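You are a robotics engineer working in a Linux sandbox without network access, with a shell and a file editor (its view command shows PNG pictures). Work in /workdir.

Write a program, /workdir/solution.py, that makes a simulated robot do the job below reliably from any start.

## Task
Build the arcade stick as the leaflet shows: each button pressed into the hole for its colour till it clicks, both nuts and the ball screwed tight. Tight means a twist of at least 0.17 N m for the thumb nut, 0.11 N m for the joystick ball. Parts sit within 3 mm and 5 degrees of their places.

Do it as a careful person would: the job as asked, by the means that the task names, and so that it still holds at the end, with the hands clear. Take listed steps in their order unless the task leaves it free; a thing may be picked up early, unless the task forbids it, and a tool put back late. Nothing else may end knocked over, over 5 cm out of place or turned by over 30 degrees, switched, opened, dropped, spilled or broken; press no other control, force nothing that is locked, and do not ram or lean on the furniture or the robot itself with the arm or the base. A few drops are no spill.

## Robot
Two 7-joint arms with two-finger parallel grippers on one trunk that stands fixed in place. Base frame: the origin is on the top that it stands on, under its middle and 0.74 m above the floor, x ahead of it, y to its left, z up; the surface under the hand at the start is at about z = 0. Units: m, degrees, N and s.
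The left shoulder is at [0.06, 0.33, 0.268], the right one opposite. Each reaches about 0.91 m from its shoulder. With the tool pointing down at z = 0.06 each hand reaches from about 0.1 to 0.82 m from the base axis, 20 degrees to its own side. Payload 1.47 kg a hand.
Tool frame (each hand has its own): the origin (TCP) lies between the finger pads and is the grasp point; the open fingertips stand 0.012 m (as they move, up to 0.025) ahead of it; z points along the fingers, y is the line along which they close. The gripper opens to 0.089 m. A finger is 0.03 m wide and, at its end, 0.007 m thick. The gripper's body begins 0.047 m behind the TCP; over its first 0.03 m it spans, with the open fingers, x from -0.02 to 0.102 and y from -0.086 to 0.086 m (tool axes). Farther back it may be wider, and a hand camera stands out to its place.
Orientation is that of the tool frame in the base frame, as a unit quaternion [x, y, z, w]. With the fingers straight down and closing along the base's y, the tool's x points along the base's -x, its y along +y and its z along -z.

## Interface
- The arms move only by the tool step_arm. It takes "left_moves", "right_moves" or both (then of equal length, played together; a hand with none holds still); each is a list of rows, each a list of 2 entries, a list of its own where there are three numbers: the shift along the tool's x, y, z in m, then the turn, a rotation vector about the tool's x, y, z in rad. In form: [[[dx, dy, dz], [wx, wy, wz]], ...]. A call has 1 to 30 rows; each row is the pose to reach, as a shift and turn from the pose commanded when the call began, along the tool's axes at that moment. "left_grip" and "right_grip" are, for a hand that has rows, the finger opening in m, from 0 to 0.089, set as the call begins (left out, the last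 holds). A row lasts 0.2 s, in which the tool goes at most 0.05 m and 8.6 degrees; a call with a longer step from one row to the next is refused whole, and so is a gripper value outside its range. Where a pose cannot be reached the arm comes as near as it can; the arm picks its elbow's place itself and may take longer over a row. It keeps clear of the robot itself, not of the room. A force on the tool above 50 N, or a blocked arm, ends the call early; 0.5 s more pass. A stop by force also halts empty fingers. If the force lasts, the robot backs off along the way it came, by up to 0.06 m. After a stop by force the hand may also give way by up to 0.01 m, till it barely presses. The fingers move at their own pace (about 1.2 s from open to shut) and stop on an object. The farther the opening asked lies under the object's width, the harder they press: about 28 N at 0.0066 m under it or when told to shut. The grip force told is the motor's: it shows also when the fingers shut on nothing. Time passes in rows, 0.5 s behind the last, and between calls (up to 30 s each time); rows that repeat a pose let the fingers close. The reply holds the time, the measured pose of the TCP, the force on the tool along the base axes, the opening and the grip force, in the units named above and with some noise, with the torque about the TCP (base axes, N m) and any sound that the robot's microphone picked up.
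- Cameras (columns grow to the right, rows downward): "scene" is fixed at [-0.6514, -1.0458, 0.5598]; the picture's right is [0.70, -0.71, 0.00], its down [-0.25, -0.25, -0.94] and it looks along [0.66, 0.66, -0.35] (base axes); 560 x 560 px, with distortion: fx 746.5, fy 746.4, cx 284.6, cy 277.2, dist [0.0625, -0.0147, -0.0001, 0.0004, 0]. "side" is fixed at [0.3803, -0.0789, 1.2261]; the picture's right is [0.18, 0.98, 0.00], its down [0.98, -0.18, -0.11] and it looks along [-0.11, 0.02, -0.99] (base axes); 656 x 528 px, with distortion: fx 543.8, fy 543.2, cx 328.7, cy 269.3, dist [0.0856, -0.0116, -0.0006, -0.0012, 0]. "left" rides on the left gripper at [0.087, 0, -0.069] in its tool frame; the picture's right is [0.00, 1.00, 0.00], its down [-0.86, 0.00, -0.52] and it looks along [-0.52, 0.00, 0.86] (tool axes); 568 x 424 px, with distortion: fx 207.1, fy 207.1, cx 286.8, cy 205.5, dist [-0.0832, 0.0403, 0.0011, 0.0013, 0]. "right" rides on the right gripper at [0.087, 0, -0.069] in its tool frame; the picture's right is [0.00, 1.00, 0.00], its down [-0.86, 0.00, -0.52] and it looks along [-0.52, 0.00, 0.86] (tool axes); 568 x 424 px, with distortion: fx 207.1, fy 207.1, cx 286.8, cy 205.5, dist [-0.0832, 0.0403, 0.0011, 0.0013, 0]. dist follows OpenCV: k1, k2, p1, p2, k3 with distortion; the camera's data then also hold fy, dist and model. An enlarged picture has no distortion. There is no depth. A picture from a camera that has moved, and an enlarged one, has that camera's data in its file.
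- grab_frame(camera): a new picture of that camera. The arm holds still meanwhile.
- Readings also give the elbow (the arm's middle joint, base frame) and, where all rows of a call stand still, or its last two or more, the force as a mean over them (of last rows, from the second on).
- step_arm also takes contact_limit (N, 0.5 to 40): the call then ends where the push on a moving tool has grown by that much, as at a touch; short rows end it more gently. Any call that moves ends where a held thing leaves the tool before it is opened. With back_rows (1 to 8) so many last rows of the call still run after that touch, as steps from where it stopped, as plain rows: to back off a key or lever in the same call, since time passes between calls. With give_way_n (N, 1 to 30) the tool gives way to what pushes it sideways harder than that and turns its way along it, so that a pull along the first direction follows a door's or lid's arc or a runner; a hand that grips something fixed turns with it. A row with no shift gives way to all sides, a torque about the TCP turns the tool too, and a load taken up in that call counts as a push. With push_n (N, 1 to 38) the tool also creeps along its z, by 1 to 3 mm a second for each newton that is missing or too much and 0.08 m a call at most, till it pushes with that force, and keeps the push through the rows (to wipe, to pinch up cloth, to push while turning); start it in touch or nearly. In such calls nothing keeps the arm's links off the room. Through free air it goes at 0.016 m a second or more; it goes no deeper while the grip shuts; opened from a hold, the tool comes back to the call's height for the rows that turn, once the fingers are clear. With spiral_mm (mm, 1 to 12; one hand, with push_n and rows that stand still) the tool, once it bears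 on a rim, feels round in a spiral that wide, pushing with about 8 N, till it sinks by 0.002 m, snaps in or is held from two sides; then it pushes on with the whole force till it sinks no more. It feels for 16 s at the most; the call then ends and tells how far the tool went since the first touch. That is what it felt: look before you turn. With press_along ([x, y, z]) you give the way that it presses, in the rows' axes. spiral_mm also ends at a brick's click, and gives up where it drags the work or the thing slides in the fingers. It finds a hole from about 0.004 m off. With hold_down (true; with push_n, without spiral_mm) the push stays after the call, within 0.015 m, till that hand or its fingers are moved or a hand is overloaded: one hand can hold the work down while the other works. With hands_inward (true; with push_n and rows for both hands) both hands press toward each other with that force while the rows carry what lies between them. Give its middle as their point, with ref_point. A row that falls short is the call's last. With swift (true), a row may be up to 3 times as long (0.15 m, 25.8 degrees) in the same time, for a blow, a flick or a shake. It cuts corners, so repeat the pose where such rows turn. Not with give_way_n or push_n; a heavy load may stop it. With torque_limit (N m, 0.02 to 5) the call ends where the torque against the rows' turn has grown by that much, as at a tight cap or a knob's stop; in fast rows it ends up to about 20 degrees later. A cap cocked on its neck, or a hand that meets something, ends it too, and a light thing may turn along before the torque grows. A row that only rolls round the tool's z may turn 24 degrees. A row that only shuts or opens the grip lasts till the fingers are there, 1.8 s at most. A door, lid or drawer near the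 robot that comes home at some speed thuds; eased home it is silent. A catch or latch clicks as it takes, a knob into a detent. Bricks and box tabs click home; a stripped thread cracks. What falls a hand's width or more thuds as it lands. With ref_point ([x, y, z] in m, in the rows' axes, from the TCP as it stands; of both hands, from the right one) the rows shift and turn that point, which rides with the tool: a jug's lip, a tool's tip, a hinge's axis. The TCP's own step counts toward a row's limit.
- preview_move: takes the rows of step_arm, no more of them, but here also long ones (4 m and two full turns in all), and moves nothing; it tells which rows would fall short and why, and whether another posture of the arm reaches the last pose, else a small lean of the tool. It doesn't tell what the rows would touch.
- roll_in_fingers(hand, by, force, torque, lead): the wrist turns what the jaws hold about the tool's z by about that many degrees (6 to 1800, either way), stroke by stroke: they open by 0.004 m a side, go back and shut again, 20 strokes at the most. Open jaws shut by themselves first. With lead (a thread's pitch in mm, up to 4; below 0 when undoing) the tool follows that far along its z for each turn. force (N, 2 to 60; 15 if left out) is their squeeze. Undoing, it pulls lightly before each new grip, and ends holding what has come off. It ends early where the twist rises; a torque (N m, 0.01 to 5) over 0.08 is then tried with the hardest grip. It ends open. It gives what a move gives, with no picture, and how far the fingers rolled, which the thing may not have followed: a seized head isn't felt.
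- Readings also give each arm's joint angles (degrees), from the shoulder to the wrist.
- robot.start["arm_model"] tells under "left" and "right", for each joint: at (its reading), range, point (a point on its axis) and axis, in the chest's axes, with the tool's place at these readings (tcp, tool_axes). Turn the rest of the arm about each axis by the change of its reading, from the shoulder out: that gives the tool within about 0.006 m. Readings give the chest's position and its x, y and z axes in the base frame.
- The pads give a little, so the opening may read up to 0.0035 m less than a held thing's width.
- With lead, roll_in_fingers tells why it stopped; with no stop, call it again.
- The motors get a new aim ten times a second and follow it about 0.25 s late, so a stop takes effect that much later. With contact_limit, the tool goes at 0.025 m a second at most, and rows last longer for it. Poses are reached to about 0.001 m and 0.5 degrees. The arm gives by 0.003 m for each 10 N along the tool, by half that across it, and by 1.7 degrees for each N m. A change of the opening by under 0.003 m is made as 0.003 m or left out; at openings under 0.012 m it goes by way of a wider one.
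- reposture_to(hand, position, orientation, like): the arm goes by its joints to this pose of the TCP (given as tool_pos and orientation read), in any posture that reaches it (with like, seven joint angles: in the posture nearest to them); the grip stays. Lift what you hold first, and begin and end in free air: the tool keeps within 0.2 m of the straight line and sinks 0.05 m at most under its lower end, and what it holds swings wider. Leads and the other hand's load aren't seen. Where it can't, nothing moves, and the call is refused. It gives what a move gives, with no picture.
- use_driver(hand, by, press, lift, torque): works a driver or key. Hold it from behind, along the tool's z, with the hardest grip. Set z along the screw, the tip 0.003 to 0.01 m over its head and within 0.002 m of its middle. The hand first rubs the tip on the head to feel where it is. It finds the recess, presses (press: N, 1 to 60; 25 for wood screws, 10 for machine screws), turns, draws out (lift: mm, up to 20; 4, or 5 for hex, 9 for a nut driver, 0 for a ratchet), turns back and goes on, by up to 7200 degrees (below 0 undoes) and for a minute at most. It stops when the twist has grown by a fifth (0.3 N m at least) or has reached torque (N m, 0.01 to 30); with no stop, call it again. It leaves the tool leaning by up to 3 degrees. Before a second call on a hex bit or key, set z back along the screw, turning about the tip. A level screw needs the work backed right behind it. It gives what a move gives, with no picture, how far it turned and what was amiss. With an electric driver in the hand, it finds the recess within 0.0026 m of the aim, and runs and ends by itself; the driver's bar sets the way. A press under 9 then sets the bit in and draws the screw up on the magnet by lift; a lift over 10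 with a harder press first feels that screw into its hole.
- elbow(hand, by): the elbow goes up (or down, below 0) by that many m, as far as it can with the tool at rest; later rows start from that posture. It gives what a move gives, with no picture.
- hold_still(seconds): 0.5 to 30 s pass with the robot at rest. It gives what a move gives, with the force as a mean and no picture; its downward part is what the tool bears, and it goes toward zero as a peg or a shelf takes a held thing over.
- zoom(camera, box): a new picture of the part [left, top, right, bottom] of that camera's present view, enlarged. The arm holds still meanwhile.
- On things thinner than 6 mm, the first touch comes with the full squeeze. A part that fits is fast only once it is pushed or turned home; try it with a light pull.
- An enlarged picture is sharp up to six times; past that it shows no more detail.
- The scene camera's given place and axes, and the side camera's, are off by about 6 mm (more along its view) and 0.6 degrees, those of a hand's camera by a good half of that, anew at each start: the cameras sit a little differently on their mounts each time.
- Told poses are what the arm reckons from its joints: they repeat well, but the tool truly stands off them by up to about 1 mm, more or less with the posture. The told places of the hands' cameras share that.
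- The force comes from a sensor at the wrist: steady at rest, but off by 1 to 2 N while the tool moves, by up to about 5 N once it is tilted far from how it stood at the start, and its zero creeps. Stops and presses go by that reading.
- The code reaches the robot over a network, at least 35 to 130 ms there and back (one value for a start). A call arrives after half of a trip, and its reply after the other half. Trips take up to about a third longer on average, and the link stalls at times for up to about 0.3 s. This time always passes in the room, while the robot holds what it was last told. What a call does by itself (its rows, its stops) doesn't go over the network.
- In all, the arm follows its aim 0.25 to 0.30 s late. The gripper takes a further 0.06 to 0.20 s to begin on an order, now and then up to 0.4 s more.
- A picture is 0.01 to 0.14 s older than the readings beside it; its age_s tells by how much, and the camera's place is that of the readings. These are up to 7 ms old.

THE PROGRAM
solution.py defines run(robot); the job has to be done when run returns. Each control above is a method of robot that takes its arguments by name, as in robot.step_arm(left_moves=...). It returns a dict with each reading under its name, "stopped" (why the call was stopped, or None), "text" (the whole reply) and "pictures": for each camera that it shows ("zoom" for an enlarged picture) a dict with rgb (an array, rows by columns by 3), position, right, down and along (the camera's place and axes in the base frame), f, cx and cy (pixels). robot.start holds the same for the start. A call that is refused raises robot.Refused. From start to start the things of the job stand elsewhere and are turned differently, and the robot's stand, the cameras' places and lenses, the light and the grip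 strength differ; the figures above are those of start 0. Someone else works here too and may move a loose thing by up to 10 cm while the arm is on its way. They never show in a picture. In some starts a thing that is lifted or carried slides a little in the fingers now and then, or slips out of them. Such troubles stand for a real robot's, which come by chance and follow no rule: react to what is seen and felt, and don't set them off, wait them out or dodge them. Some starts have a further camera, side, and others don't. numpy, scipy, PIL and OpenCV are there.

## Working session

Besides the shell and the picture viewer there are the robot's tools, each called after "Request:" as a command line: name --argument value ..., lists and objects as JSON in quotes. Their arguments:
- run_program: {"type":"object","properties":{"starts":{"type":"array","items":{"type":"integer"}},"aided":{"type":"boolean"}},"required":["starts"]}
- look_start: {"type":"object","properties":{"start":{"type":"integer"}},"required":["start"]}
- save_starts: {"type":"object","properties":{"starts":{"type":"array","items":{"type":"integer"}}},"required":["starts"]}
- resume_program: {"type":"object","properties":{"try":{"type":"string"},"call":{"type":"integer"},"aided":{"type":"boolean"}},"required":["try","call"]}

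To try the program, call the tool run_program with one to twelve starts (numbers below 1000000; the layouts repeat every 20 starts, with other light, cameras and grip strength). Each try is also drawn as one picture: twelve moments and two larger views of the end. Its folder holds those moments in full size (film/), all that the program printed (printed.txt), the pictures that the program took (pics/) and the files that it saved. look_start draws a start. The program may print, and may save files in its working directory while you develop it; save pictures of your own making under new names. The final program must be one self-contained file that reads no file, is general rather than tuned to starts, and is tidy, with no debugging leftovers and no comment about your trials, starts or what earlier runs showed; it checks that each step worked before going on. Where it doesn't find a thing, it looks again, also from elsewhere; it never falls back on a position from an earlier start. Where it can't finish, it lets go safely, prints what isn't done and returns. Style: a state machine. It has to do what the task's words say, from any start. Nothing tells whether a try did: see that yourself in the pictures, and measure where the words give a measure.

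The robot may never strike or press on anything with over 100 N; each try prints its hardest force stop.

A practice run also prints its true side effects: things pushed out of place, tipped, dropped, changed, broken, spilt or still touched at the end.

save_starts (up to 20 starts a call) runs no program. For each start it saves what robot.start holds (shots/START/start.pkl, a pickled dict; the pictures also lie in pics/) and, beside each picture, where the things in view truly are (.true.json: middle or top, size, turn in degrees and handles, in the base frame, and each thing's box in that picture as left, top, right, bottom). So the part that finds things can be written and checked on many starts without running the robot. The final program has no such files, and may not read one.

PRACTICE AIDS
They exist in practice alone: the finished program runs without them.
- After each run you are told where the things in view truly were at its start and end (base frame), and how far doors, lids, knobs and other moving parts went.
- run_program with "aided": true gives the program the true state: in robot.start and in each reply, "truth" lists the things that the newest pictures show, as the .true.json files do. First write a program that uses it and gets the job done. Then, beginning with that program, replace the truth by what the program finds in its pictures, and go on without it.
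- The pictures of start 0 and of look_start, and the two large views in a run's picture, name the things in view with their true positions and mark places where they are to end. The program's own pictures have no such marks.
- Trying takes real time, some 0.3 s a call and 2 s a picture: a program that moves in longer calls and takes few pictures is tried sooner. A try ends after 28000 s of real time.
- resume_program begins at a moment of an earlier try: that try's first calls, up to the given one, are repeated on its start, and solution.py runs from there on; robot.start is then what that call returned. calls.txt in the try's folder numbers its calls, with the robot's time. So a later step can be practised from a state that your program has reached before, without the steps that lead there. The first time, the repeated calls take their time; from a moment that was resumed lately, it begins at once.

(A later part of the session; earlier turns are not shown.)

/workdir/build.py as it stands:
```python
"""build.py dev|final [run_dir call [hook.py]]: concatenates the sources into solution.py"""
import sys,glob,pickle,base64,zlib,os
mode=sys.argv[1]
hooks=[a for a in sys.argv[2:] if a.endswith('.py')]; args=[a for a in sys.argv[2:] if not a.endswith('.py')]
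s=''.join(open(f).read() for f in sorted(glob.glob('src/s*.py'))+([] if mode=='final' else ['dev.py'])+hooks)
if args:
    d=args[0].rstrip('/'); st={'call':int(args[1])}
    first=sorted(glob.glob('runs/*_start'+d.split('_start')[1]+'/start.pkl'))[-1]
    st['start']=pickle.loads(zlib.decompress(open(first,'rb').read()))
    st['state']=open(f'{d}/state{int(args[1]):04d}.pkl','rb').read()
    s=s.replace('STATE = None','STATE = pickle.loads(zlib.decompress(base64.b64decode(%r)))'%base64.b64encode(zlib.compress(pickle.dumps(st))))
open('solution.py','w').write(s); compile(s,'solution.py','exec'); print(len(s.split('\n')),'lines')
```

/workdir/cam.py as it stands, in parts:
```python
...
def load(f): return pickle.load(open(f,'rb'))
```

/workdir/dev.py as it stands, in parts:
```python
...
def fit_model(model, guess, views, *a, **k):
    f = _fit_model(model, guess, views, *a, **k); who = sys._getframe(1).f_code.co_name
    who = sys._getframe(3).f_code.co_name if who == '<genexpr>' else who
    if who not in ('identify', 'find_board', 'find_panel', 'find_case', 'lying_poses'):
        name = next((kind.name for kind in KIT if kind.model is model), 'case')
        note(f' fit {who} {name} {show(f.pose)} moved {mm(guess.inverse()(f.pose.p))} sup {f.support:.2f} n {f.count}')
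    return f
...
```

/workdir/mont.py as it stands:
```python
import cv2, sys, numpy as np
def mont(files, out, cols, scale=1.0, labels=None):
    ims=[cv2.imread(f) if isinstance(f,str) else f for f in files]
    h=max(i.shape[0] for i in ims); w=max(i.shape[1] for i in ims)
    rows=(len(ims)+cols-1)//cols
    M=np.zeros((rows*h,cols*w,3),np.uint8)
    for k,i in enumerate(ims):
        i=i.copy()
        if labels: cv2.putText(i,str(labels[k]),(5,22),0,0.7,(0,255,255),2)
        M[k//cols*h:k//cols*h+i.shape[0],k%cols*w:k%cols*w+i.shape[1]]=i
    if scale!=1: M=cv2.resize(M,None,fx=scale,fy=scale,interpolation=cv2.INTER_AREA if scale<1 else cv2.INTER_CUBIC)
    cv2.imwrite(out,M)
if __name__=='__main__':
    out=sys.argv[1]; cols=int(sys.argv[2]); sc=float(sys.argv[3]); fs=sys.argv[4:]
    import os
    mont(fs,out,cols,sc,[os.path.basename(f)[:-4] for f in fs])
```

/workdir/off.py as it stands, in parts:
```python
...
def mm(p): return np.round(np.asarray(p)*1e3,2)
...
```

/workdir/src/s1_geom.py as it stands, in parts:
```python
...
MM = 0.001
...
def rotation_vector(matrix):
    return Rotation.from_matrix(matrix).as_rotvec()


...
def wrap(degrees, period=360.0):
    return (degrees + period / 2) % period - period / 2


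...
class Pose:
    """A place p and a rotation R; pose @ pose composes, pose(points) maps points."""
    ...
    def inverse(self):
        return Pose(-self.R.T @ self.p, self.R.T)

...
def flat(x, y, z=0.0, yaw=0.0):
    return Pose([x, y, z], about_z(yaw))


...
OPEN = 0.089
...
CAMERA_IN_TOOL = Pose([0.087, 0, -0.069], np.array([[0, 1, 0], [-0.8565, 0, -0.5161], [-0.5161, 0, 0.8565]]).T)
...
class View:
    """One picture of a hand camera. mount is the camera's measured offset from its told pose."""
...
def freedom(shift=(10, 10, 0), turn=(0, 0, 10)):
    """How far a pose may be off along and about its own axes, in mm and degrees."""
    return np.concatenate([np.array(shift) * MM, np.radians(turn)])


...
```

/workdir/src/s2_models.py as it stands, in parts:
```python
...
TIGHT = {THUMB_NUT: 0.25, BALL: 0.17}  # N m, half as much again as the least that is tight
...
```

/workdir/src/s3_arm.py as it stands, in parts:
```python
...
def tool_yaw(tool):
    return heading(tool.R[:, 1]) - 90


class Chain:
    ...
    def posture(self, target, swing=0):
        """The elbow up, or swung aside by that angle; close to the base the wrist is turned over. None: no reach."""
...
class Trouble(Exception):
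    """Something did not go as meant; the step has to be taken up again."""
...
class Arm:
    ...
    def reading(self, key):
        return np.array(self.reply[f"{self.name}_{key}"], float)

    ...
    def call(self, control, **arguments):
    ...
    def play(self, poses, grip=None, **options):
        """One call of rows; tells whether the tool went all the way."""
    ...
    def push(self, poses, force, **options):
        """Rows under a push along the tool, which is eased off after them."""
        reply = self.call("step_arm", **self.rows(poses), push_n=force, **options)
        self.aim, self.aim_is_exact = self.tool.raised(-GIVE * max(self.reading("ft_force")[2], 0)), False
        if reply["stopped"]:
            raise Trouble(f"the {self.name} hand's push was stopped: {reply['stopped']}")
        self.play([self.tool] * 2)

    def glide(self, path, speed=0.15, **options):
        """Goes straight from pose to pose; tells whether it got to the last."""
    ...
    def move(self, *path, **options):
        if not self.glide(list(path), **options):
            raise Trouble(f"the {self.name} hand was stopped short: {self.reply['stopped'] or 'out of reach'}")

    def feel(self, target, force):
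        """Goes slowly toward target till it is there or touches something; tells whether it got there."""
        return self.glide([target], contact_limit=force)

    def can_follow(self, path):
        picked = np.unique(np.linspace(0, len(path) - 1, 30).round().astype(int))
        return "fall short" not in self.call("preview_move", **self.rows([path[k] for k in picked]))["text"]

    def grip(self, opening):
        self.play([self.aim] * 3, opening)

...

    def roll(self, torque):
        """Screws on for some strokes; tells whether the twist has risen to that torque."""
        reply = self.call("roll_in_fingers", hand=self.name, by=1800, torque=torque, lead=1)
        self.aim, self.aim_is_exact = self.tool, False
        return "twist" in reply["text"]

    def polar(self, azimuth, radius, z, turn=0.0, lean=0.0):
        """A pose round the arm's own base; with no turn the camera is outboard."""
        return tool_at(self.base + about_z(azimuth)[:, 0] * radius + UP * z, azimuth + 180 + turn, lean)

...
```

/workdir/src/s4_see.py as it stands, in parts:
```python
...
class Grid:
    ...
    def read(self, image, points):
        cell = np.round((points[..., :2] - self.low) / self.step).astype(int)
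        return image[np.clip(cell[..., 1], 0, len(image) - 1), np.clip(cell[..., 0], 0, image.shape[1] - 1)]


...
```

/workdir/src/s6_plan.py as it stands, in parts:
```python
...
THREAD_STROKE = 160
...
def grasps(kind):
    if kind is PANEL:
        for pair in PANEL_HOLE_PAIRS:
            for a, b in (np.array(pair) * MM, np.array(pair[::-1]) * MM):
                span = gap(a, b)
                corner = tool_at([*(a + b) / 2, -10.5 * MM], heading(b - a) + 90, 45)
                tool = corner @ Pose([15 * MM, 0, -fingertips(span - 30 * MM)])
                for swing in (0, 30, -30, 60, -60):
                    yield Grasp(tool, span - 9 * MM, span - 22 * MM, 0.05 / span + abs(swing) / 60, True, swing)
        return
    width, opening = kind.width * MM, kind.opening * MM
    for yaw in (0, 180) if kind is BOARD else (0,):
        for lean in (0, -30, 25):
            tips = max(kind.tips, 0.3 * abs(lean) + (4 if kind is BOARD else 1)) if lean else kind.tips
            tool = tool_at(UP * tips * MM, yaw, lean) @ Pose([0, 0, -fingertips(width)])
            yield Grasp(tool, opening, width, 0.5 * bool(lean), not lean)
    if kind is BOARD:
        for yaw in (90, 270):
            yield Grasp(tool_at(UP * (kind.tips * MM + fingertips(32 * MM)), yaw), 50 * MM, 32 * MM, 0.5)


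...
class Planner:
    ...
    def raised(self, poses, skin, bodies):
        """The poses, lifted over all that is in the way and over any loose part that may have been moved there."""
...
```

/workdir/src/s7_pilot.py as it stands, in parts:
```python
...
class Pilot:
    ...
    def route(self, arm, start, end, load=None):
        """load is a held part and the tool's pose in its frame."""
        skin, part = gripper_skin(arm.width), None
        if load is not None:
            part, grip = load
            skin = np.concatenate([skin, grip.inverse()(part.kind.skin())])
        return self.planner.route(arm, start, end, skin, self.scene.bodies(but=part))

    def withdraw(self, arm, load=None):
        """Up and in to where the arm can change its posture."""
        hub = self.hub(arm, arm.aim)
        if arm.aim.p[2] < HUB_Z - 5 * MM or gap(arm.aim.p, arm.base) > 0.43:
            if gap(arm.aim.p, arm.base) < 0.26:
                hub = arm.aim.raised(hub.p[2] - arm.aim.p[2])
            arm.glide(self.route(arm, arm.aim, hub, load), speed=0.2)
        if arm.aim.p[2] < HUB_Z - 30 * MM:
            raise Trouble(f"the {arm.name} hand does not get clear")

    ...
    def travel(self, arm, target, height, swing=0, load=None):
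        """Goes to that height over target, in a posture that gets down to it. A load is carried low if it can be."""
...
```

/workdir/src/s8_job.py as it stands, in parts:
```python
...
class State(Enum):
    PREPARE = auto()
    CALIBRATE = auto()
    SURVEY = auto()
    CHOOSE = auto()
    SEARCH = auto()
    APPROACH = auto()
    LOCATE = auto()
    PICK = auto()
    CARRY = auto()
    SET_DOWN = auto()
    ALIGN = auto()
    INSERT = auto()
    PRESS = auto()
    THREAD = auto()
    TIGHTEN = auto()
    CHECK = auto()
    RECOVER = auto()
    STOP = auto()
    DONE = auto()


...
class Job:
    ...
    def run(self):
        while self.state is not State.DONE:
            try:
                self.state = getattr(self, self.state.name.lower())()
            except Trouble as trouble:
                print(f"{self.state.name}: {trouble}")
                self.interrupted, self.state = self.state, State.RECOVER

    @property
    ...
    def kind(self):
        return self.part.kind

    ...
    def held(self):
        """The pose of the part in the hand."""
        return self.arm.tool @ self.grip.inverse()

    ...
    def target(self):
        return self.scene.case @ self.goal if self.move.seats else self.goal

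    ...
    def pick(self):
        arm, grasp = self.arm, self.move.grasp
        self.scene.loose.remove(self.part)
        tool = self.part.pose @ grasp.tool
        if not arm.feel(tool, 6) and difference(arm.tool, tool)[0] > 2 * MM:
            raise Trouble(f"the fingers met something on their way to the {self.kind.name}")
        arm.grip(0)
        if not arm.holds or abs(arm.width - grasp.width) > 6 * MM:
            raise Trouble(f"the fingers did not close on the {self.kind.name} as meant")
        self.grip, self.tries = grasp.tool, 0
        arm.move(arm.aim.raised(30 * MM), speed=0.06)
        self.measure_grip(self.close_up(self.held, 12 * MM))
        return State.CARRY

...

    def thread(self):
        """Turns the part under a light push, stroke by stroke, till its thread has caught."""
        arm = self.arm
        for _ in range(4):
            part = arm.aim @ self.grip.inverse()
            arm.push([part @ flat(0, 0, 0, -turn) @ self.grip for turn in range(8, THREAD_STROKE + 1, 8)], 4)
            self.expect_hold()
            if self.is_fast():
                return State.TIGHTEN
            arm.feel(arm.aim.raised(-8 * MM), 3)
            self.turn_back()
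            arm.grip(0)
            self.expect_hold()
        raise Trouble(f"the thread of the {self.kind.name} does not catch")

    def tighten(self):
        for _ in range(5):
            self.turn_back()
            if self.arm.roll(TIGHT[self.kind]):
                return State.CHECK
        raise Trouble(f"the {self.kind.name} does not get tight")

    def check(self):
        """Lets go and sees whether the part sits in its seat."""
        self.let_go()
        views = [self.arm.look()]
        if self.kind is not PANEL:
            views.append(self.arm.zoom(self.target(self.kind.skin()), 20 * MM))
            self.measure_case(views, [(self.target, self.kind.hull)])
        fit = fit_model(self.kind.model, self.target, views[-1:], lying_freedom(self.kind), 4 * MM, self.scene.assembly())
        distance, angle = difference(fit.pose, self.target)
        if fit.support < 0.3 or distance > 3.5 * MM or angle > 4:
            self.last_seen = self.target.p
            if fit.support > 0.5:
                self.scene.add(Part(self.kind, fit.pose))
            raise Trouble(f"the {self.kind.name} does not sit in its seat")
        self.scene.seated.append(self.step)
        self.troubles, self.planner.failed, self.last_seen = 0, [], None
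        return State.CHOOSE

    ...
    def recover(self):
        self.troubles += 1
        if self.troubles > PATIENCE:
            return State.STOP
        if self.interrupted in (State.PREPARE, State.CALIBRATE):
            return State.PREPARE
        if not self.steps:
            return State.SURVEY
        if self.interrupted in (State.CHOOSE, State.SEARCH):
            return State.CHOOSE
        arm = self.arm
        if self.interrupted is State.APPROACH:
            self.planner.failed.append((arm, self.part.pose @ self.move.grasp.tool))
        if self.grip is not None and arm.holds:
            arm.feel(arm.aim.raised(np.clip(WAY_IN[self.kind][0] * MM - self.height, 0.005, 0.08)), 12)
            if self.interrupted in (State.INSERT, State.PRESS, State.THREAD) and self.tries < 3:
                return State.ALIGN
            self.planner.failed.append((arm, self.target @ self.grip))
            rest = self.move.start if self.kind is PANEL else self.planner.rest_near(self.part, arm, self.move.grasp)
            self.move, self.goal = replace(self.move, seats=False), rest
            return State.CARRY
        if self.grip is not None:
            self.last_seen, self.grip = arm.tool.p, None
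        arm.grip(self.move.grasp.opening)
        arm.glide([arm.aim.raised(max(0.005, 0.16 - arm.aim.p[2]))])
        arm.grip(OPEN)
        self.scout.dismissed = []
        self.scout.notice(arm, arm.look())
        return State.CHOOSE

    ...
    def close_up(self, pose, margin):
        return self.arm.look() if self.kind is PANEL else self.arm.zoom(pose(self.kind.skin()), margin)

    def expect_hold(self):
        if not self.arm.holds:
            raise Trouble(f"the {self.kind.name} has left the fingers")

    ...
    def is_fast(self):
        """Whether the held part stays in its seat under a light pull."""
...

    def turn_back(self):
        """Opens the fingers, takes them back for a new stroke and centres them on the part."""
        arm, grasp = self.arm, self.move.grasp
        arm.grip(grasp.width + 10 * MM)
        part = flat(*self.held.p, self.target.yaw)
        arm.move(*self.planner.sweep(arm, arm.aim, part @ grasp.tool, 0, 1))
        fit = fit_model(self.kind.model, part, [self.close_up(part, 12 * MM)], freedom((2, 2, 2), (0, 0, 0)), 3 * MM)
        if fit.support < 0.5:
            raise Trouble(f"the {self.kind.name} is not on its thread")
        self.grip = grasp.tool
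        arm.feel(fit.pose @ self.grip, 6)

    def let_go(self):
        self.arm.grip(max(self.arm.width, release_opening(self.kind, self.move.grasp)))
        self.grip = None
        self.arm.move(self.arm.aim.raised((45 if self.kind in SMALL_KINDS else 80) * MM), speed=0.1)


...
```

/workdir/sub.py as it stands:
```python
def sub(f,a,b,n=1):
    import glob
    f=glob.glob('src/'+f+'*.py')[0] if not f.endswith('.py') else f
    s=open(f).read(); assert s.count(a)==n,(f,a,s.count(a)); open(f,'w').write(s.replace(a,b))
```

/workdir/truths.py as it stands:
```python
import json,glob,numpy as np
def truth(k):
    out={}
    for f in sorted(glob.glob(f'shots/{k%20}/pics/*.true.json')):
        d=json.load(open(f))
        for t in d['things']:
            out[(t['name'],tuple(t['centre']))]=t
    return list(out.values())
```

View /workdir/my/a.png

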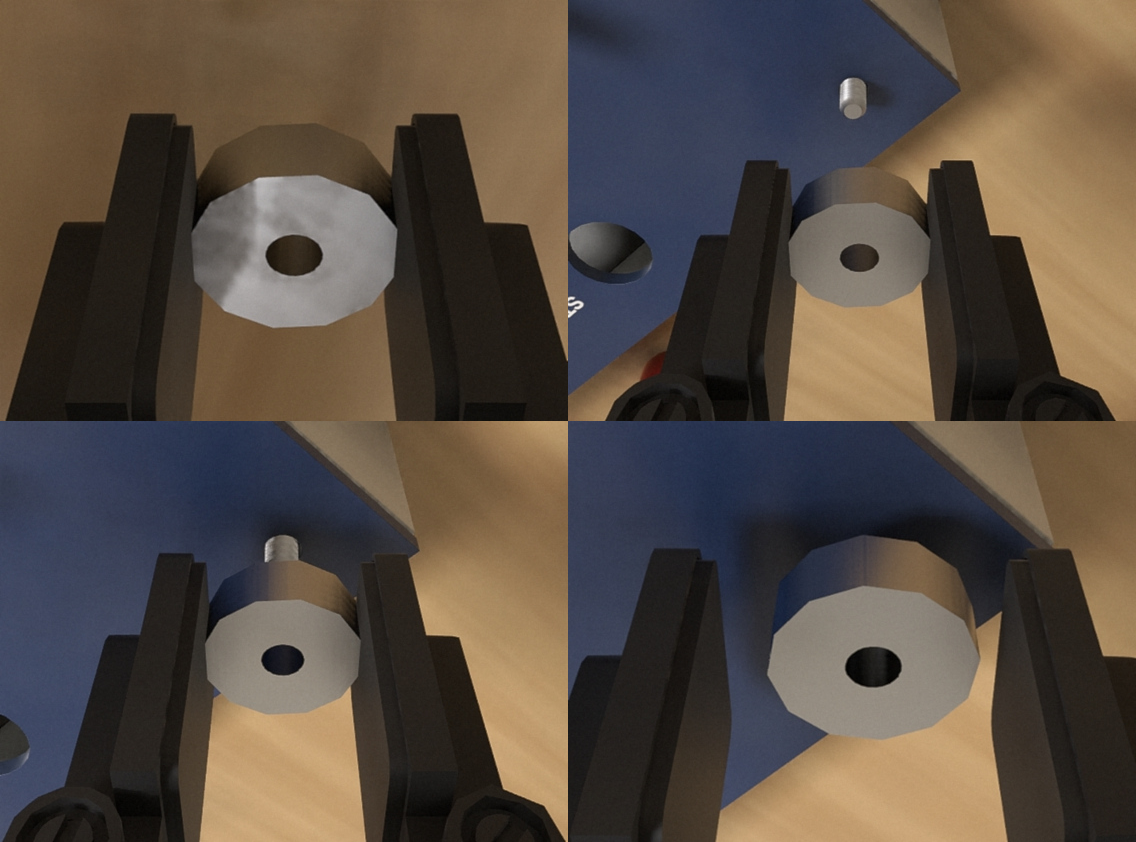

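```bash
cd /workdir && cat > t1.py <<'EOF'
exec(open('off.py').read())
for k in (0,1,2,3,7,12):
    s=pickle.load(open(f'shots/{k}/start.pkl','rb'))
    for h in('left','right'):
        T=Pose(s[h+'_tool_pos'],Rotation.from_quat(s[h+'_orientation']).as_matrix()); v=View(s['pictures'][h],OPEN); C=T.inverse()@v.told
        print(k,h,mm(C.p),np.degrees(rotation_vector(CAMERA_IN_TOOL.R.T@C.R)).round(2),s[h+'_orientation'],s['pictures'][h]['position'],s['pictures'][h]['right'])
print(s.keys()); print(s['text'][:1500])
EOF
python3 t1.py; ls runs/024_start40/pics | head -4; cat runs/024_start40/pics/$(ls runs/024_start40/pics | grep json | sed -n 30p)
```

```text
0 left [ 86.36   0.5  -69.47] [ 0.03 -0.09  0.01] [0.0, 1.0, 0.0, 0.001] [0.374  0.0465 0.2942] [ 0.0009  1.     -0.0013]
0 right [ 86.7   0.2 -68.7] [ 0.   -0.03  0.02] [0.0, 1.0, 0.0, 0.0] [ 0.3034 -0.4733  0.4225] [ 0.0007  1.     -0.0003]
1 left [ 86.4    0.26 -69.6 ] [-0.04  0.02  0.11] [0.0, 1.0, -0.001, 0.0] [0.2993 0.3533 0.3989] [ 0.0014  1.     -0.0007]
1 right [ 86.7    0.03 -68.6 ] [-0.13  0.09  0.03] [0.001, 1.0, 0.0, 0.0] [ 0.414  -0.0211  0.3147] [0.0017 1.     0.0015]
2 left [ 87.4  -0.4 -69.6] [-0.06 -0.01 -0.01] [0.0, 1.0, 0.0, 0.0] [0.3109 0.3191 0.4072] [-0.0001  1.     -0.0002]
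2 right [ 86.5  -0.1 -68.9] [-0.07  0.01  0.02] [0.0, 1.0, 0.0, 0.0] [ 0.2959 -0.0848  0.4084] [0.0002 1.     0.0004]
3 left [ 86.2   0.2 -69.5] [-0.07 -0.03  0.08] [0.0, 1.0, 0.0, 0.0] [0.2669 0.2995 0.4175] [0.0015 1.     0.0003]
3 right [ 87.    0.4 -68.8] [-0.11 -0.05  0.04] [0.0, 1.0, 0.0, 0.0] [ 0.3734 -0.0489  0.4111] [ 0.001   1.     -0.0003]
7 left [ 85.8   -0.03 -69.7 ] [-0.05  0.01  0.03] [0.001, 1.0, 0.001, 0.0] [0.3765 0.     0.3957] [0.0023 1.     0.0025]
7 right [ 86.46   0.5  -68.67] [-0.02  0.04  0.06] [0.0, 1.0, 0.0, 0.001] [ 0.374  -0.4818  0.3839] [0.0007 1.     0.0011]
12 left [ 86.7  -0.5 -69.5] [-0.03  0.03 -0.07] [0.0, 1.0, 0.0, 0.0] [0.3395 0.1795 0.3353] [-0.0013  1.     -0.0002]
12 right [ 86.76  -0.26 -68.77] [-0.05  0.03 -0.08] [0.0, 1.0, 0.001, 0.001] [ 0.3414 -0.1766  0.3467] [-0.0014  1.      0.0018]
dict_keys(['stopped', 'text', 't', 'left_tool_pos', 'left_orientation', 'left_ft_force', 'left_torque', 'left_width', 'left_finger_force', 'left_joint angles', 'left_elbow', 'right_tool_pos', 'right_orientation', 'right_ft_force', 'right_torque', 'right_width', 'right_finger_force', 'right_joint angles', 'right_elbow', 'chest position', 'chest axes', 'pictures', 'arm_model'])
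t: 0.0
left_tool_pos: [0.4262, 0.18, 0.2658]
left_orientation: [0.0, 1.0, 0.0, 0.0]
left_ft_force: [0.0, 0.0, 0.0]
left_torque: [0.0, 0.0, 0.0]
left_width: 0.0888
left_finger_force: 0.1
left_joint angles: [38.7, -16.0, -14.8, 126.6, -4.3, 69.0, -153.9]
left_elbow: [0.0441, 0.3601, 0.564]
right_tool_pos: [0.4283, -0.1762, 0.2781]
right_orientation: [0.0, 1.0, 0.001, 0.001]
right_ft_force: [0.0, 0.0, 0.0]
right_torque: [0.0, 0.0, 0.0]
right_width: 0.0888
right_finger_force: 0.0
right_joint angles: [82.1, -25.9, -50.3, 123.7, -20.4, 74.3, -139.6]
right_elbow: [0.0859, -0.4319, 0.5461]
chest position: [-0.0001, -0.0001, 0.268]
chest axes: [[1.0, -0.0004, 0.0], [0.0004, 1.0, 0.0], [0.0, 0.0, 1.0]]
000_left.json
000_left.png
000_right.json
000_right.png
{"position": [0.3262, -0.0121, 0.4263], "right": [0.7676, -0.641, 0.0032], "down": [-0.6331, -0.7575, 0.1595], "along": [-0.0999, -0.1243, -0.9872], "f": 1160.0, "cx": -564.8, "cy": 240.8, "age_s": 0.046}
```

```bash
cd /workdir && python3 - <<'EOF'
from sub import sub
import re
sub('s6','span - 22 * MM','span - 27 * MM')
sub('s3','''    def roll(self, torque):
        """Screws on for some strokes; tells whether the twist has risen to that torque."""
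        reply = self.call("roll_in_fingers", hand=self.name, by=1800, torque=torque, lead=1)
''','''    def roll(self, by, torque):
        """Grips, screws on and opens; tells whether the twist has risen to that torque."""
        reply = self.call("roll_in_fingers", hand=self.name, by=by, torque=torque, lead=1)
''')
sub('s3','''    def polar(self, azimuth''','''    def raise_elbow(self):
        self.call("elbow", hand=self.name, by=0.15)

    def polar(self, azimuth''')
s=open('src/s8_job.py').read()
a=s.index('    def thread(self):'); b=s.index('    def check(self):')
s=s[:a]+'''    def thread(self):
        """Turns the part under a light push, stroke by stroke, till its thread has caught."""
        arm = self.arm
        for _ in range(4):
            if not arm.holds:
                self.turn_back(look=True)
                arm.grip(0)
                self.expect_hold()
            axis = Pose([self.grip.inverse().p[0], 0, 0])
            arm.push([arm.aim @ axis @ flat(0, 0, 0, turn) @ axis.inverse() for turn in range(8, THREAD_STROKE + 1, 8)], 4)
            if self.is_fast():
                return State.TIGHTEN
            arm.feel(arm.aim.raised(-12 * MM), 3)
            arm.grip(self.move.grasp.width + 10 * MM)
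        arm.grip(0)
        raise Trouble(f"the thread of the {self.kind.name} does not catch")

    def tighten(self):
        for stroke in range(24):
            self.turn_back(look=stroke % 3 == 0)
            if self.arm.roll(THREAD_STROKE, TIGHT[self.kind]):
                return State.CHECK
        raise Trouble(f"the {self.kind.name} does not get tight")

    def come_back(self):
        """Leaves a part on its thread and returns to it in a fresh posture."""
        arm, grasp = self.arm, self.move.grasp
        part = flat(*self.target.p[:2], np.clip(self.held.p[2] - self.target.p[2], 0, 5 * MM) + self.target.p[2], self.target.yaw)
        arm.grip(grasp.opening)
        self.pilot.travel(arm, part @ grasp.tool, 35 * MM)
        self.centre_on(part)
        return self.interrupted

'''+s[b:]
a=s.index('    def turn_back(self):'); b=s.index('    def let_go(self):')
s=s[:a]+'''    def turn_back(self, look):
        """Opens the fingers and takes them back for a new stroke."""
        arm = self.arm
        if arm.holds:
            arm.grip(self.move.grasp.width + 10 * MM)
        back = wrap(self.target.yaw - tool_yaw(arm.aim) - 135) + 135
        arm.spin(back)
        if abs(arm.reading("joint angles")[2]) > 35:
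            arm.raise_elbow()
        if look:
            self.centre_on(flat(*self.held.p, self.target.yaw))

    def centre_on(self, guess):
        """Sets the open fingers round the part that stands on its thread."""
        fit = fit_model(self.kind.model, guess, [self.close_up(guess, 12 * MM)], freedom((2, 2, 2), (0, 0, 0)), 4 * MM)
        if fit.support < 0.5:
            self.grip = None
            raise Trouble(f"the {self.kind.name} is not on its thread")
        self.grip = self.move.grasp.tool
        self.arm.feel(fit.pose @ self.grip, 6)

'''+s[b:]
open('src/s8_job.py','w').write(s)
sub('s8','    TIGHTEN = auto()\n','    TIGHTEN = auto()\n    COME_BACK = auto()\n')
sub('s8','''                self.interrupted, self.state = self.state, State.RECOVER
''','''                if self.state not in (State.RECOVER, State.COME_BACK):
                    self.interrupted = self.state
                self.state = State.RECOVER
''')
sub('s8','''        if self.grip is not None and arm.holds:
''','''        if self.grip is not None and (self.interrupted is State.TIGHTEN or self.interrupted is State.THREAD and not arm.holds):
            return State.COME_BACK
        if self.grip is not None and arm.holds:
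''')
sub('s8','''        arm.move(arm.aim.raised(30 * MM), speed=0.06)
''','''        if not arm.feel(arm.aim.raised(30 * MM), 12):
            raise Trouble(f"the {self.kind.name} does not come up")
''')
sub('s3','''    def can_follow(self, path):''','''    def spin(self, degrees):
        """Turns the tool, which points down, to the left about its own axis."""
        count = max(1, int(np.ceil(abs(degrees) / 20)))
        if not self.play([self.aim @ flat(0, 0, 0, -degrees * min(1, (k + 1) / count)) for k in range(count + 2)]):
            raise Trouble(f"the {self.name} hand does not turn")

    def can_follow(self, path):''')
sub('s7','''            arm.glide(self.route(arm, arm.aim, hub, load), speed=0.2)
''','''            if not arm.glide(self.route(arm, arm.aim, hub, load), speed=0.2) and not arm.reply["stopped"]:
                arm.raise_elbow()
                arm.glide(self.route(arm, arm.aim, hub, load), speed=0.2)
''')
EOF
python3 build.py dev runs/024_start40 190
```

```text
2074 lines
```

Request:
resume_program --try "runs/024_start40" --call 190

```text
start 40: the program ran to its end; ended at 769 s after 252 calls; force stops 0; side effects: none; picture: runs/025_start40/film.png
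truly, at the start (base frame, m): circuit board middle [0.506, 0.297, 0.017], turned -131.0 degrees; joystick unit middle [0.477, -0.035, 0.039], turned -14.0 degrees; button panel middle [0.27, 0.296, 0.026], turned -108.0 degrees; shaft sleeve middle [0.459, -0.187, 0.023], turned -28.0 degrees; dust washer middle [0.454, -0.425, 0.019], turned -90.0 degrees; thumb nut middle [0.3, -0.307, 0.007], turned 4.0 degrees; thumb nut middle [0.377, -0.319, 0.007], turned -135.0 degrees; orange arcade button middle [0.351, -0.532, 0.015], turned -153.0 degrees; teal arcade button middle [0.132, 0.022, 0.015], turned -54.0 degrees; white arcade button middle [0.135, -0.065, 0.015], turned -141.0 degrees; purple arcade button middle [0.175, -0.239, 0.015], turned -50.0 degrees; teal arcade button middle [0.388, -0.26, 0.015], turned 61.0 degrees; purple arcade button middle [0.151, -0.55, 0.015], turned 78.0 degrees; orange arcade button middle [0.623, -0.377, 0.015], turned -5.0 degrees; white arcade button middle [0.171, -0.451, 0.015], turned -15.0 degrees; start button middle [0.428, -0.108, 0.015], turned -42.0 degrees
truly, at the end (base frame, m): circuit board middle [0.298, -0.091, 0.018], turned -90.0 degrees; joystick unit middle [0.291, 0.035, 0.047], turned 90.0 degrees; button panel middle [0.299, -0.051, 0.048], turned -90.0 degrees; shaft sleeve middle [0.459, -0.187, 0.023], turned -28.0 degrees; dust washer middle [0.454, -0.425, 0.019], turned -90.0 degrees; thumb nut middle [0.361, 0.071, 0.057], turned 110.0 degrees; thumb nut middle [0.236, -0.172, 0.057], turned -77.0 degrees; orange arcade button middle [0.351, -0.532, 0.015], turned -153.0 degrees; teal arcade button middle [0.132, 0.022, 0.015], turned -54.0 degrees; white arcade button middle [0.135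, -0.065, 0.015], turned -141.0 degrees; purple arcade button middle [0.175, -0.239, 0.015], turned -50.0 degrees; teal arcade button middle [0.388, -0.26, 0.015], turned 61.0 degrees; purple arcade button middle [0.151, -0.55, 0.015], turned 78.0 degrees; orange arcade button middle [0.623, -0.377, 0.015], turned -5.0 degrees; white arcade button middle [0.171, -0.451, 0.015], turned -15.0 degrees; start button middle [0.351, -0.016, 0.046], turned -147.0 degrees
CHECK: the right hand was stopped short: out of reach
No start button is to be found.
Not done: start button, orange button, teal button, white button, purple button, teal button, purple button, orange button, white button, sleeve, washer, ball
calls 442 time 769s cpu 37s hues ['orange', 'teal', 'grey', 'purple', 'teal', 'purple', 'orange', 'grey']
```

```bash
cd /workdir; ls; ls runs | tail -5; wc -l src/*.py; cat lg.sh; cat runs/025_start40/log.txt | cut -c1-220 | tail -150
```

```text
base.py
build.py
cam.py
dev.py
dev_head.py
exp.py
exp1.py
exp_full1.py
exph.py
lg.sh
m1.py
m2.py
measure.py
mkexp.sh
mont.py
my
off.py
pics
plot.py
runs
shots
solution.py
src
start0
sub.py
t1.py
t2.py
t3.py
truths.py
023_start40
023_start42
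024_start40
024_start42
025_start40
  461 src/s1_geom.py
  232 src/s2_models.py
  236 src/s3_arm.py
  200 src/s4_see.py
   83 src/s5_scene.py
  188 src/s6_plan.py
  152 src/s7_pilot.py
  423 src/s8_job.py
 1975 total
#!/bin/bash
# lg.sh run from to : log between call numbers, without picture lines
awk -v a=$2 -v b=$3 '/^#[0-9]+/{n=substr($1,2)+0} n>=a && n<=b' runs/$1/log.txt | grep -v -E "^#[0-9]+ prev [lr]$" | awk '/^#[0-9]+ (grab|zoom) [lr]$/{printf "%s%s ", $1, substr($2,1,1); next} {print}' | cut -c1-${4:-200}
== PICK after #311 
#312 585s step r lim=6 p 429.7,-107.5,49.8 q 30,11,1,137,-0,32,-74 F 0,-0,0 w 45.1/0 
#313 587s step r grip=0.0 p 429.6,-107.5,49.8 q 30,11,1,137,-0,32,-74 F 0,-0,1 w 18.4/28 
#314 589s step r lim=12 p 429.7,-107.3,79.8 q 30,7,1,136,-0,37,-74 F -0,-0,0 w 18.4/27 
#315 zoom r
>>  fit measure_grip start button [ 430.8 -107.    29.3] yaw -75.0 tilt 0.1 moved [-0.1  1.3 -0.5] sup 0.60 n 30
>>  fit measure_grip start button [ 430.8 -107.1   28.5] yaw -75.0 tilt 2.0 moved [ 0.1  1.2 -1.3] sup 0.80 n 40
== CARRY after #315 
#316 prev r
#317 594s step r  p 351.4,-14.7,135.2 q 40,-0,7,134,-0,47,48 F 0,-0,0 w 18.4/28 
== ALIGN after #317 
#318 595s step r  p 351.5,-14.7,135.1 q 40,-0,7,134,-0,47,48 F 0,-0,0 w 18.4/28 
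#319 grab r
#320 zoom r
>>  fit measure_grip start button [351.6 -15.1  84.2] yaw -180.0 tilt 0.2 moved [ 0.1 -1.  -0.4] sup 0.76 n 38
>>  fit measure_grip start button [351.4 -15.1  83.4] yaw -180.0 tilt 2.2 moved [ 0.2 -1.  -1.2] sup 0.86 n 43
>>  fit measure_case panel [298.8 -50.9  50.2] yaw -90.2 tilt 0.0 moved [ 0.3 -0.5  0.2] sup 0.73 n 281
#321 597s step r  p 350.6,-15.9,105.0 q 40,3,7,136,-1,41,48 F -0,-0,0 w 18.4/28 
#322 grab r
#323 zoom r
>>  fit measure_grip start button [351.1 -16.3  54.3] yaw -180.0 tilt 0.2 moved [-0.4 -0.   0.2] sup 0.78 n 39
>>  fit measure_grip start button [351.  -16.2  53.6] yaw -180.0 tilt 2.2 moved [-0.3 -0.1 -0.5] sup 0.84 n 42
>>  fit measure_case panel [298.9 -51.   49.9] yaw -90.2 tilt 0.0 moved [ 0.1  0.1 -0.1] sup 0.81 n 230
#324 598s step r  p 350.8,-15.6,102.2 q 40,3,7,136,-1,41,48 F -0,-0,0 w 18.4/28 
== INSERT after #324 
#325 600s step r lim=5 p 351.0,-15.8,81.2 q 40,6,7,137,-2,37,48 F -0,-0,1 w 18.4/28 stopped in row 2 (right hand): TOUCH
== PRESS after #325 foot [-0.5  0.1  1.6]
#326 602s step r push_n=14 p 351.4,-15.7,81.0 q 40,6,8,137,-2,37,48 F -4,-4,14 w 18.4/28 
#327 603s step r  p 351.4,-15.9,81.1 q 40,6,8,137,-2,37,48 F -1,-2,7 w 18.4/28 
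#328 605s step r push_n=22 p 351.5,-15.6,80.9 q 40,6,8,137,-2,37,48 F -7,-7,22 w 18.4/27 
#329 606s step r  p 351.4,-15.8,81.1 q 40,6,8,137,-2,37,48 F -2,-2,7 w 18.4/28 
#330 608s step r push_n=30 p 351.6,-15.5,81.2 q 40,6,8,136,-2,37,49 F -9,-10,29 w 18.4/28 
#331 609s step r  p 351.4,-15.6,81.4 q 40,6,8,137,-2,37,49 F -2,-4,11 w 18.4/28 
#332 611s step r push_n=38 p 351.5,-15.9,79.4 q 40,6,8,136,-2,37,49 F -12,-16,39 w 18.4/28 heard: snap
#333 612s step r  p 351.5,-16.0,79.5 q 40,6,8,137,-2,37,49 F -2,-4,11 w 18.4/28 
== CHECK after #333 foot [-1.1  0.4 -0.1]
#334 614s step r grip=0.025 p 351.5,-16.1,79.4 q 40,6,8,137,-2,37,49 F -0,-0,0 w 25.2/0 
#335 616s step r  p 350.4,-16.9,119.4 q 39,1,8,135,-1,44,48 F -0,-0,0 w 25.2/0 
!! TROUBLE check the right hand was stopped short: out of reach
== RECOVER after #335 
#336 617s step r grip=0.045 p 350.4,-16.9,119.4 q 39,1,8,135,-1,44,48 F -0,-0,0 w 45.1/0 
#337 618s step r  p 350.7,-16.8,160.2 q 39,-3,8,132,0,51,47 F -0,-0,0 w 45.1/0 
#338 620s step r grip=0.089 p 350.8,-16.8,160.1 q 39,-3,8,132,0,51,47 F -0,-0,0 w 88.8/0 
#339 grab r
== CHOOSE after #339 
== SEARCH after #339 
#340 622s step r  p 346.1,-21.7,199.6 q 39,-8,8,130,1,58,46 F 0,-0,0 w 88.8/0 
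#341 624s repo r  p 386.3,-178.3,330.2 q 24,-41,0,143,0,56,-0 F -0,0,1 w 88.8/0 
#342 grab r
#343 626s repo r  p 290.6,-53.7,329.6 q 49,-41,1,143,1,57,-0 F -1,0,1 w 88.8/0 
#344 grab r
#345 629s repo r  p 420.1,-331.0,329.9 q 0,-41,-0,143,0,56,-0 F 0,-0,1 w 88.8/0 
#346 grab r
#347 632s repo r  p 152.3,17.2,329.2 q 73,-42,2,143,1,56,-1 F -1,0,1 w 88.8/0 
#348 grab r
#349 635s repo r  p 386.4,-482.6,330.3 q -24,-41,-1,143,-0,57,0 F 0,-0,0 w 88.8/0 
#350 grab r
#351 637s repo r  p 291.4,-606.2,329.9 q -51,-41,0,143,0,56,-0 F 0,-0,0 w 88.8/0 
#352 grab r
#353 639s repo r  p 220.3,-675.1,330.3 q -66,-19,1,120,0,80,-0 F 0,-0,0 w 88.8/0 
#354 641s repo l  p 290.9,53.8,329.5 q 49,-41,1,143,1,56,-1 F 0,0,-1 w 28.1/0 
#355 grab l
#356 643s repo l  p 386.1,178.1,330.1 q 24,-41,0,143,0,57,0 F 0,1,-0 w 28.1/0 
#357 grab l
#358 646s repo l  p 152.7,-18.5,329.9 q 73,-41,1,142,1,57,-1 F -0,0,-1 w 28.1/0 
#359 grab l
#360 649s repo l  p 419.7,330.5,330.0 q 0,-41,-0,143,0,56,-0 F 1,1,0 w 28.1/0 
#361 grab l
#362 651s repo l  p 385.9,482.1,329.7 q -24,-41,-1,143,-0,56,0 F 0,0,0 w 28.1/0 
#363 grab l
#364 653s repo l  p 433.2,399.4,329.9 q -11,-19,-0,120,0,80,-0 F 0,0,-0 w 28.1/0 
#365 656s repo r  p 331.7,-203.0,329.9 q 24,-35,1,132,0,84,0 F -0,-0,1 w 88.8/0 
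#366 grab r
#367 658s repo r  p 252.4,-100.4,329.8 q 48,-35,1,131,1,84,-1 F -0,-0,0 w 88.8/0 
#368 grab r
#369 660s repo r  p 359.5,-330.7,330.2 q 0,-35,-0,132,-0,84,0 F -0,-0,0 w 88.8/0 
#370 grab r
#371 663s repo r  p 137.2,-40.1,329.9 q 73,-35,2,132,1,84,-1 F -0,-0,0 w 88.8/0 
#372 grab r
#373 667s repo r  p 332.0,-457.6,329.8 q -25,-35,-0,131,0,84,-0 F -0,-0,0 w 88.8/0 
#374 grab r
#375 669s repo r  p 252.3,-560.5,330.0 q -50,-35,-0,131,-0,84,0 F -0,-0,0 w 88.8/0 
#376 grab r
#377 671s repo r  p 137.2,-620.1,329.6 q -73,-35,-2,132,-1,83,1 F -0,-0,0 w 88.8/0 
#378 grab r
#379 673s repo r  p 7.6,-625.2,329.8 q -100,-35,-0,132,-0,83,0 F 0,-0,0 w 88.8/0 
#380 grab r
#381 675s repo r  p 221.9,-674.9,330.8 q -66,-19,1,119,0,80,-0 F 0,-0,0 w 88.8/0 
#382 677s repo l  p 253.0,99.9,330.0 q 48,-35,1,132,1,83,-0 F 0,0,0 w 28.1/0 
#383 grab l
#384 680s repo l  p 331.8,202.2,329.4 q 24,-35,1,132,0,83,0 F 0,0,-0 w 28.1/0 
#385 grab l
#386 683s repo l  p 137.9,40.0,330.7 q 72,-35,2,131,1,84,-1 F 0,0,-0 w 28.1/0 
#387 grab l
#388 687s repo l  p 360.4,329.4,329.6 q 0,-35,-0,131,-0,84,0 F 0,0,0 w 28.1/0 
#389 grab l
#390 689s repo l  p 331.4,456.8,329.7 q -25,-35,-0,132,-0,83,0 F 0,0,0 w 28.1/0 
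#391 grab l
#392 691s repo l  p 433.8,397.8,329.9 q -11,-19,0,120,0,80,0 F 0,0,0 w 28.1/0 
#393 694s repo r  p 422.6,-161.1,329.8 q 25,-15,0,116,-0,79,-90 F -0,-0,0 w 88.8/0 
#394 grab r
#395 696s repo r  p 318.1,-24.3,329.6 q 48,-15,1,116,0,80,-90 F -0,-0,0 w 88.8/0 
#396 grab r
#397 699s repo r  p 460.8,-331.9,330.0 q 1,-15,-1,116,-0,79,-90 F -0,0,0 w 88.8/0 
#398 grab r
#399 702s repo r  p 163.1,56.1,329.6 q 73,-15,2,116,0,79,-90 F -0,-0,0 w 88.8/0 
#400 grab r
#401 706s repo r  p 422.6,-498.8,329.9 q -24,-15,-0,116,-0,79,-90 F -0,-0,0 w 88.8/0 
#402 grab r
#403 708s repo r  p 316.5,-636.8,329.5 q -50,-15,-0,116,0,79,-90 F -0,-0,0 w 88.8/0 
#404 grab r
#405 711s repo r  p 220.6,-674.0,329.8 q -65,-19,0,120,0,80,-0 F -0,-0,0 w 88.8/0 
#406 714s repo l  p 317.0,22.1,330.2 q 47,-15,2,116,1,79,89 F 0,0,-0 w 28.1/0 
#407 grab l
#408 716s repo l  p 423.3,161.4,329.8 q 24,-15,0,116,0,79,90 F 1,0,-0 w 28.1/0 
#409 grab l
#410 719s repo l  p 164.2,-56.3,329.4 q 73,-16,2,116,1,79,89 F 0,-0,-0 w 28.1/0 
#411 grab l
#412 722s repo l  p 461.4,330.7,330.1 q -0,-15,0,116,0,79,90 F 0,0,-0 w 28.1/0 
#413 grab l
#414 724s repo l  p 423.4,499.9,330.1 q -25,-15,-0,116,0,79,90 F 0,1,0 w 28.1/0 
#415 grab l
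#416 728s repo l  p 433.9,398.5,330.0 q -10,-19,-1,120,-0,80,1 F 0,0,-0 w 28.1/0 
#417 731s repo r  p 422.9,-161.7,330.1 q 23,-15,1,116,0,79,89 F -0,-0,0 w 88.8/0 
#418 grab r
#419 733s repo r  p 316.2,-24.4,329.8 q 48,-16,2,116,0,79,90 F -0,-0,0 w 88.8/0 
#420 grab r
#421 736s repo r  p 459.7,-328.5,329.7 q -0,-16,0,116,0,79,90 F 0,-0,0 w 88.8/0 
#422 grab r
#423 740s repo r  p 164.2,56.5,330.0 q 73,-15,2,116,0,79,90 F -0,-0,0 w 88.8/0 
#424 grab r
#425 744s repo r  p 423.0,-498.7,329.9 q -25,-15,-0,116,0,79,90 F 0,0,0 w 88.8/0 
#426 grab r
#427 746s repo r  p 316.8,-636.6,329.8 q -50,-15,0,116,0,79,90 F -0,-0,0 w 88.8/0 
#428 grab r
#429 750s repo r  p 220.4,-675.0,329.7 q -66,-19,1,120,0,80,-0 F -0,-0,0 w 88.8/0 
#430 753s repo l  p 316.3,22.6,330.0 q 48,-15,2,116,0,80,-90 F 0,0,-0 w 28.1/0 
#431 grab l
#432 755s repo l  p 421.9,160.1,329.9 q 25,-15,-0,116,0,80,-90 F 0,0,-0 w 28.1/0 
#433 grab l
#434 758s repo l  p 161.9,-57.8,329.6 q 73,-15,2,116,0,79,-90 F 0,0,-0 w 28.1/0 
#435 grab l
#436 761s repo l  p 460.4,328.7,329.7 q 1,-15,-1,116,-0,79,-89 F 0,0,-0 w 28.1/0 
#437 grab l
#438 763s repo l  p 421.8,498.7,330.0 q -25,-15,-0,116,0,79,-90 F 0,0,-0 w 28.1/0 
#439 grab l
#440 767s repo l  p 433.7,399.3,330.2 q -11,-20,0,120,0,79,-0 F 0,0,-0 w 28.1/0 
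#441 768s repo r  p 220.4,-674.9,329.7 q -66,-19,1,120,0,80,-0 F -0,-0,0 w 88.8/0 
== STOP after #441 
#442 769s repo l  p 433.7,399.2,330.2 q -11,-20,0,120,0,79,-0 F 0,0,-0 w 28.1/0 
```

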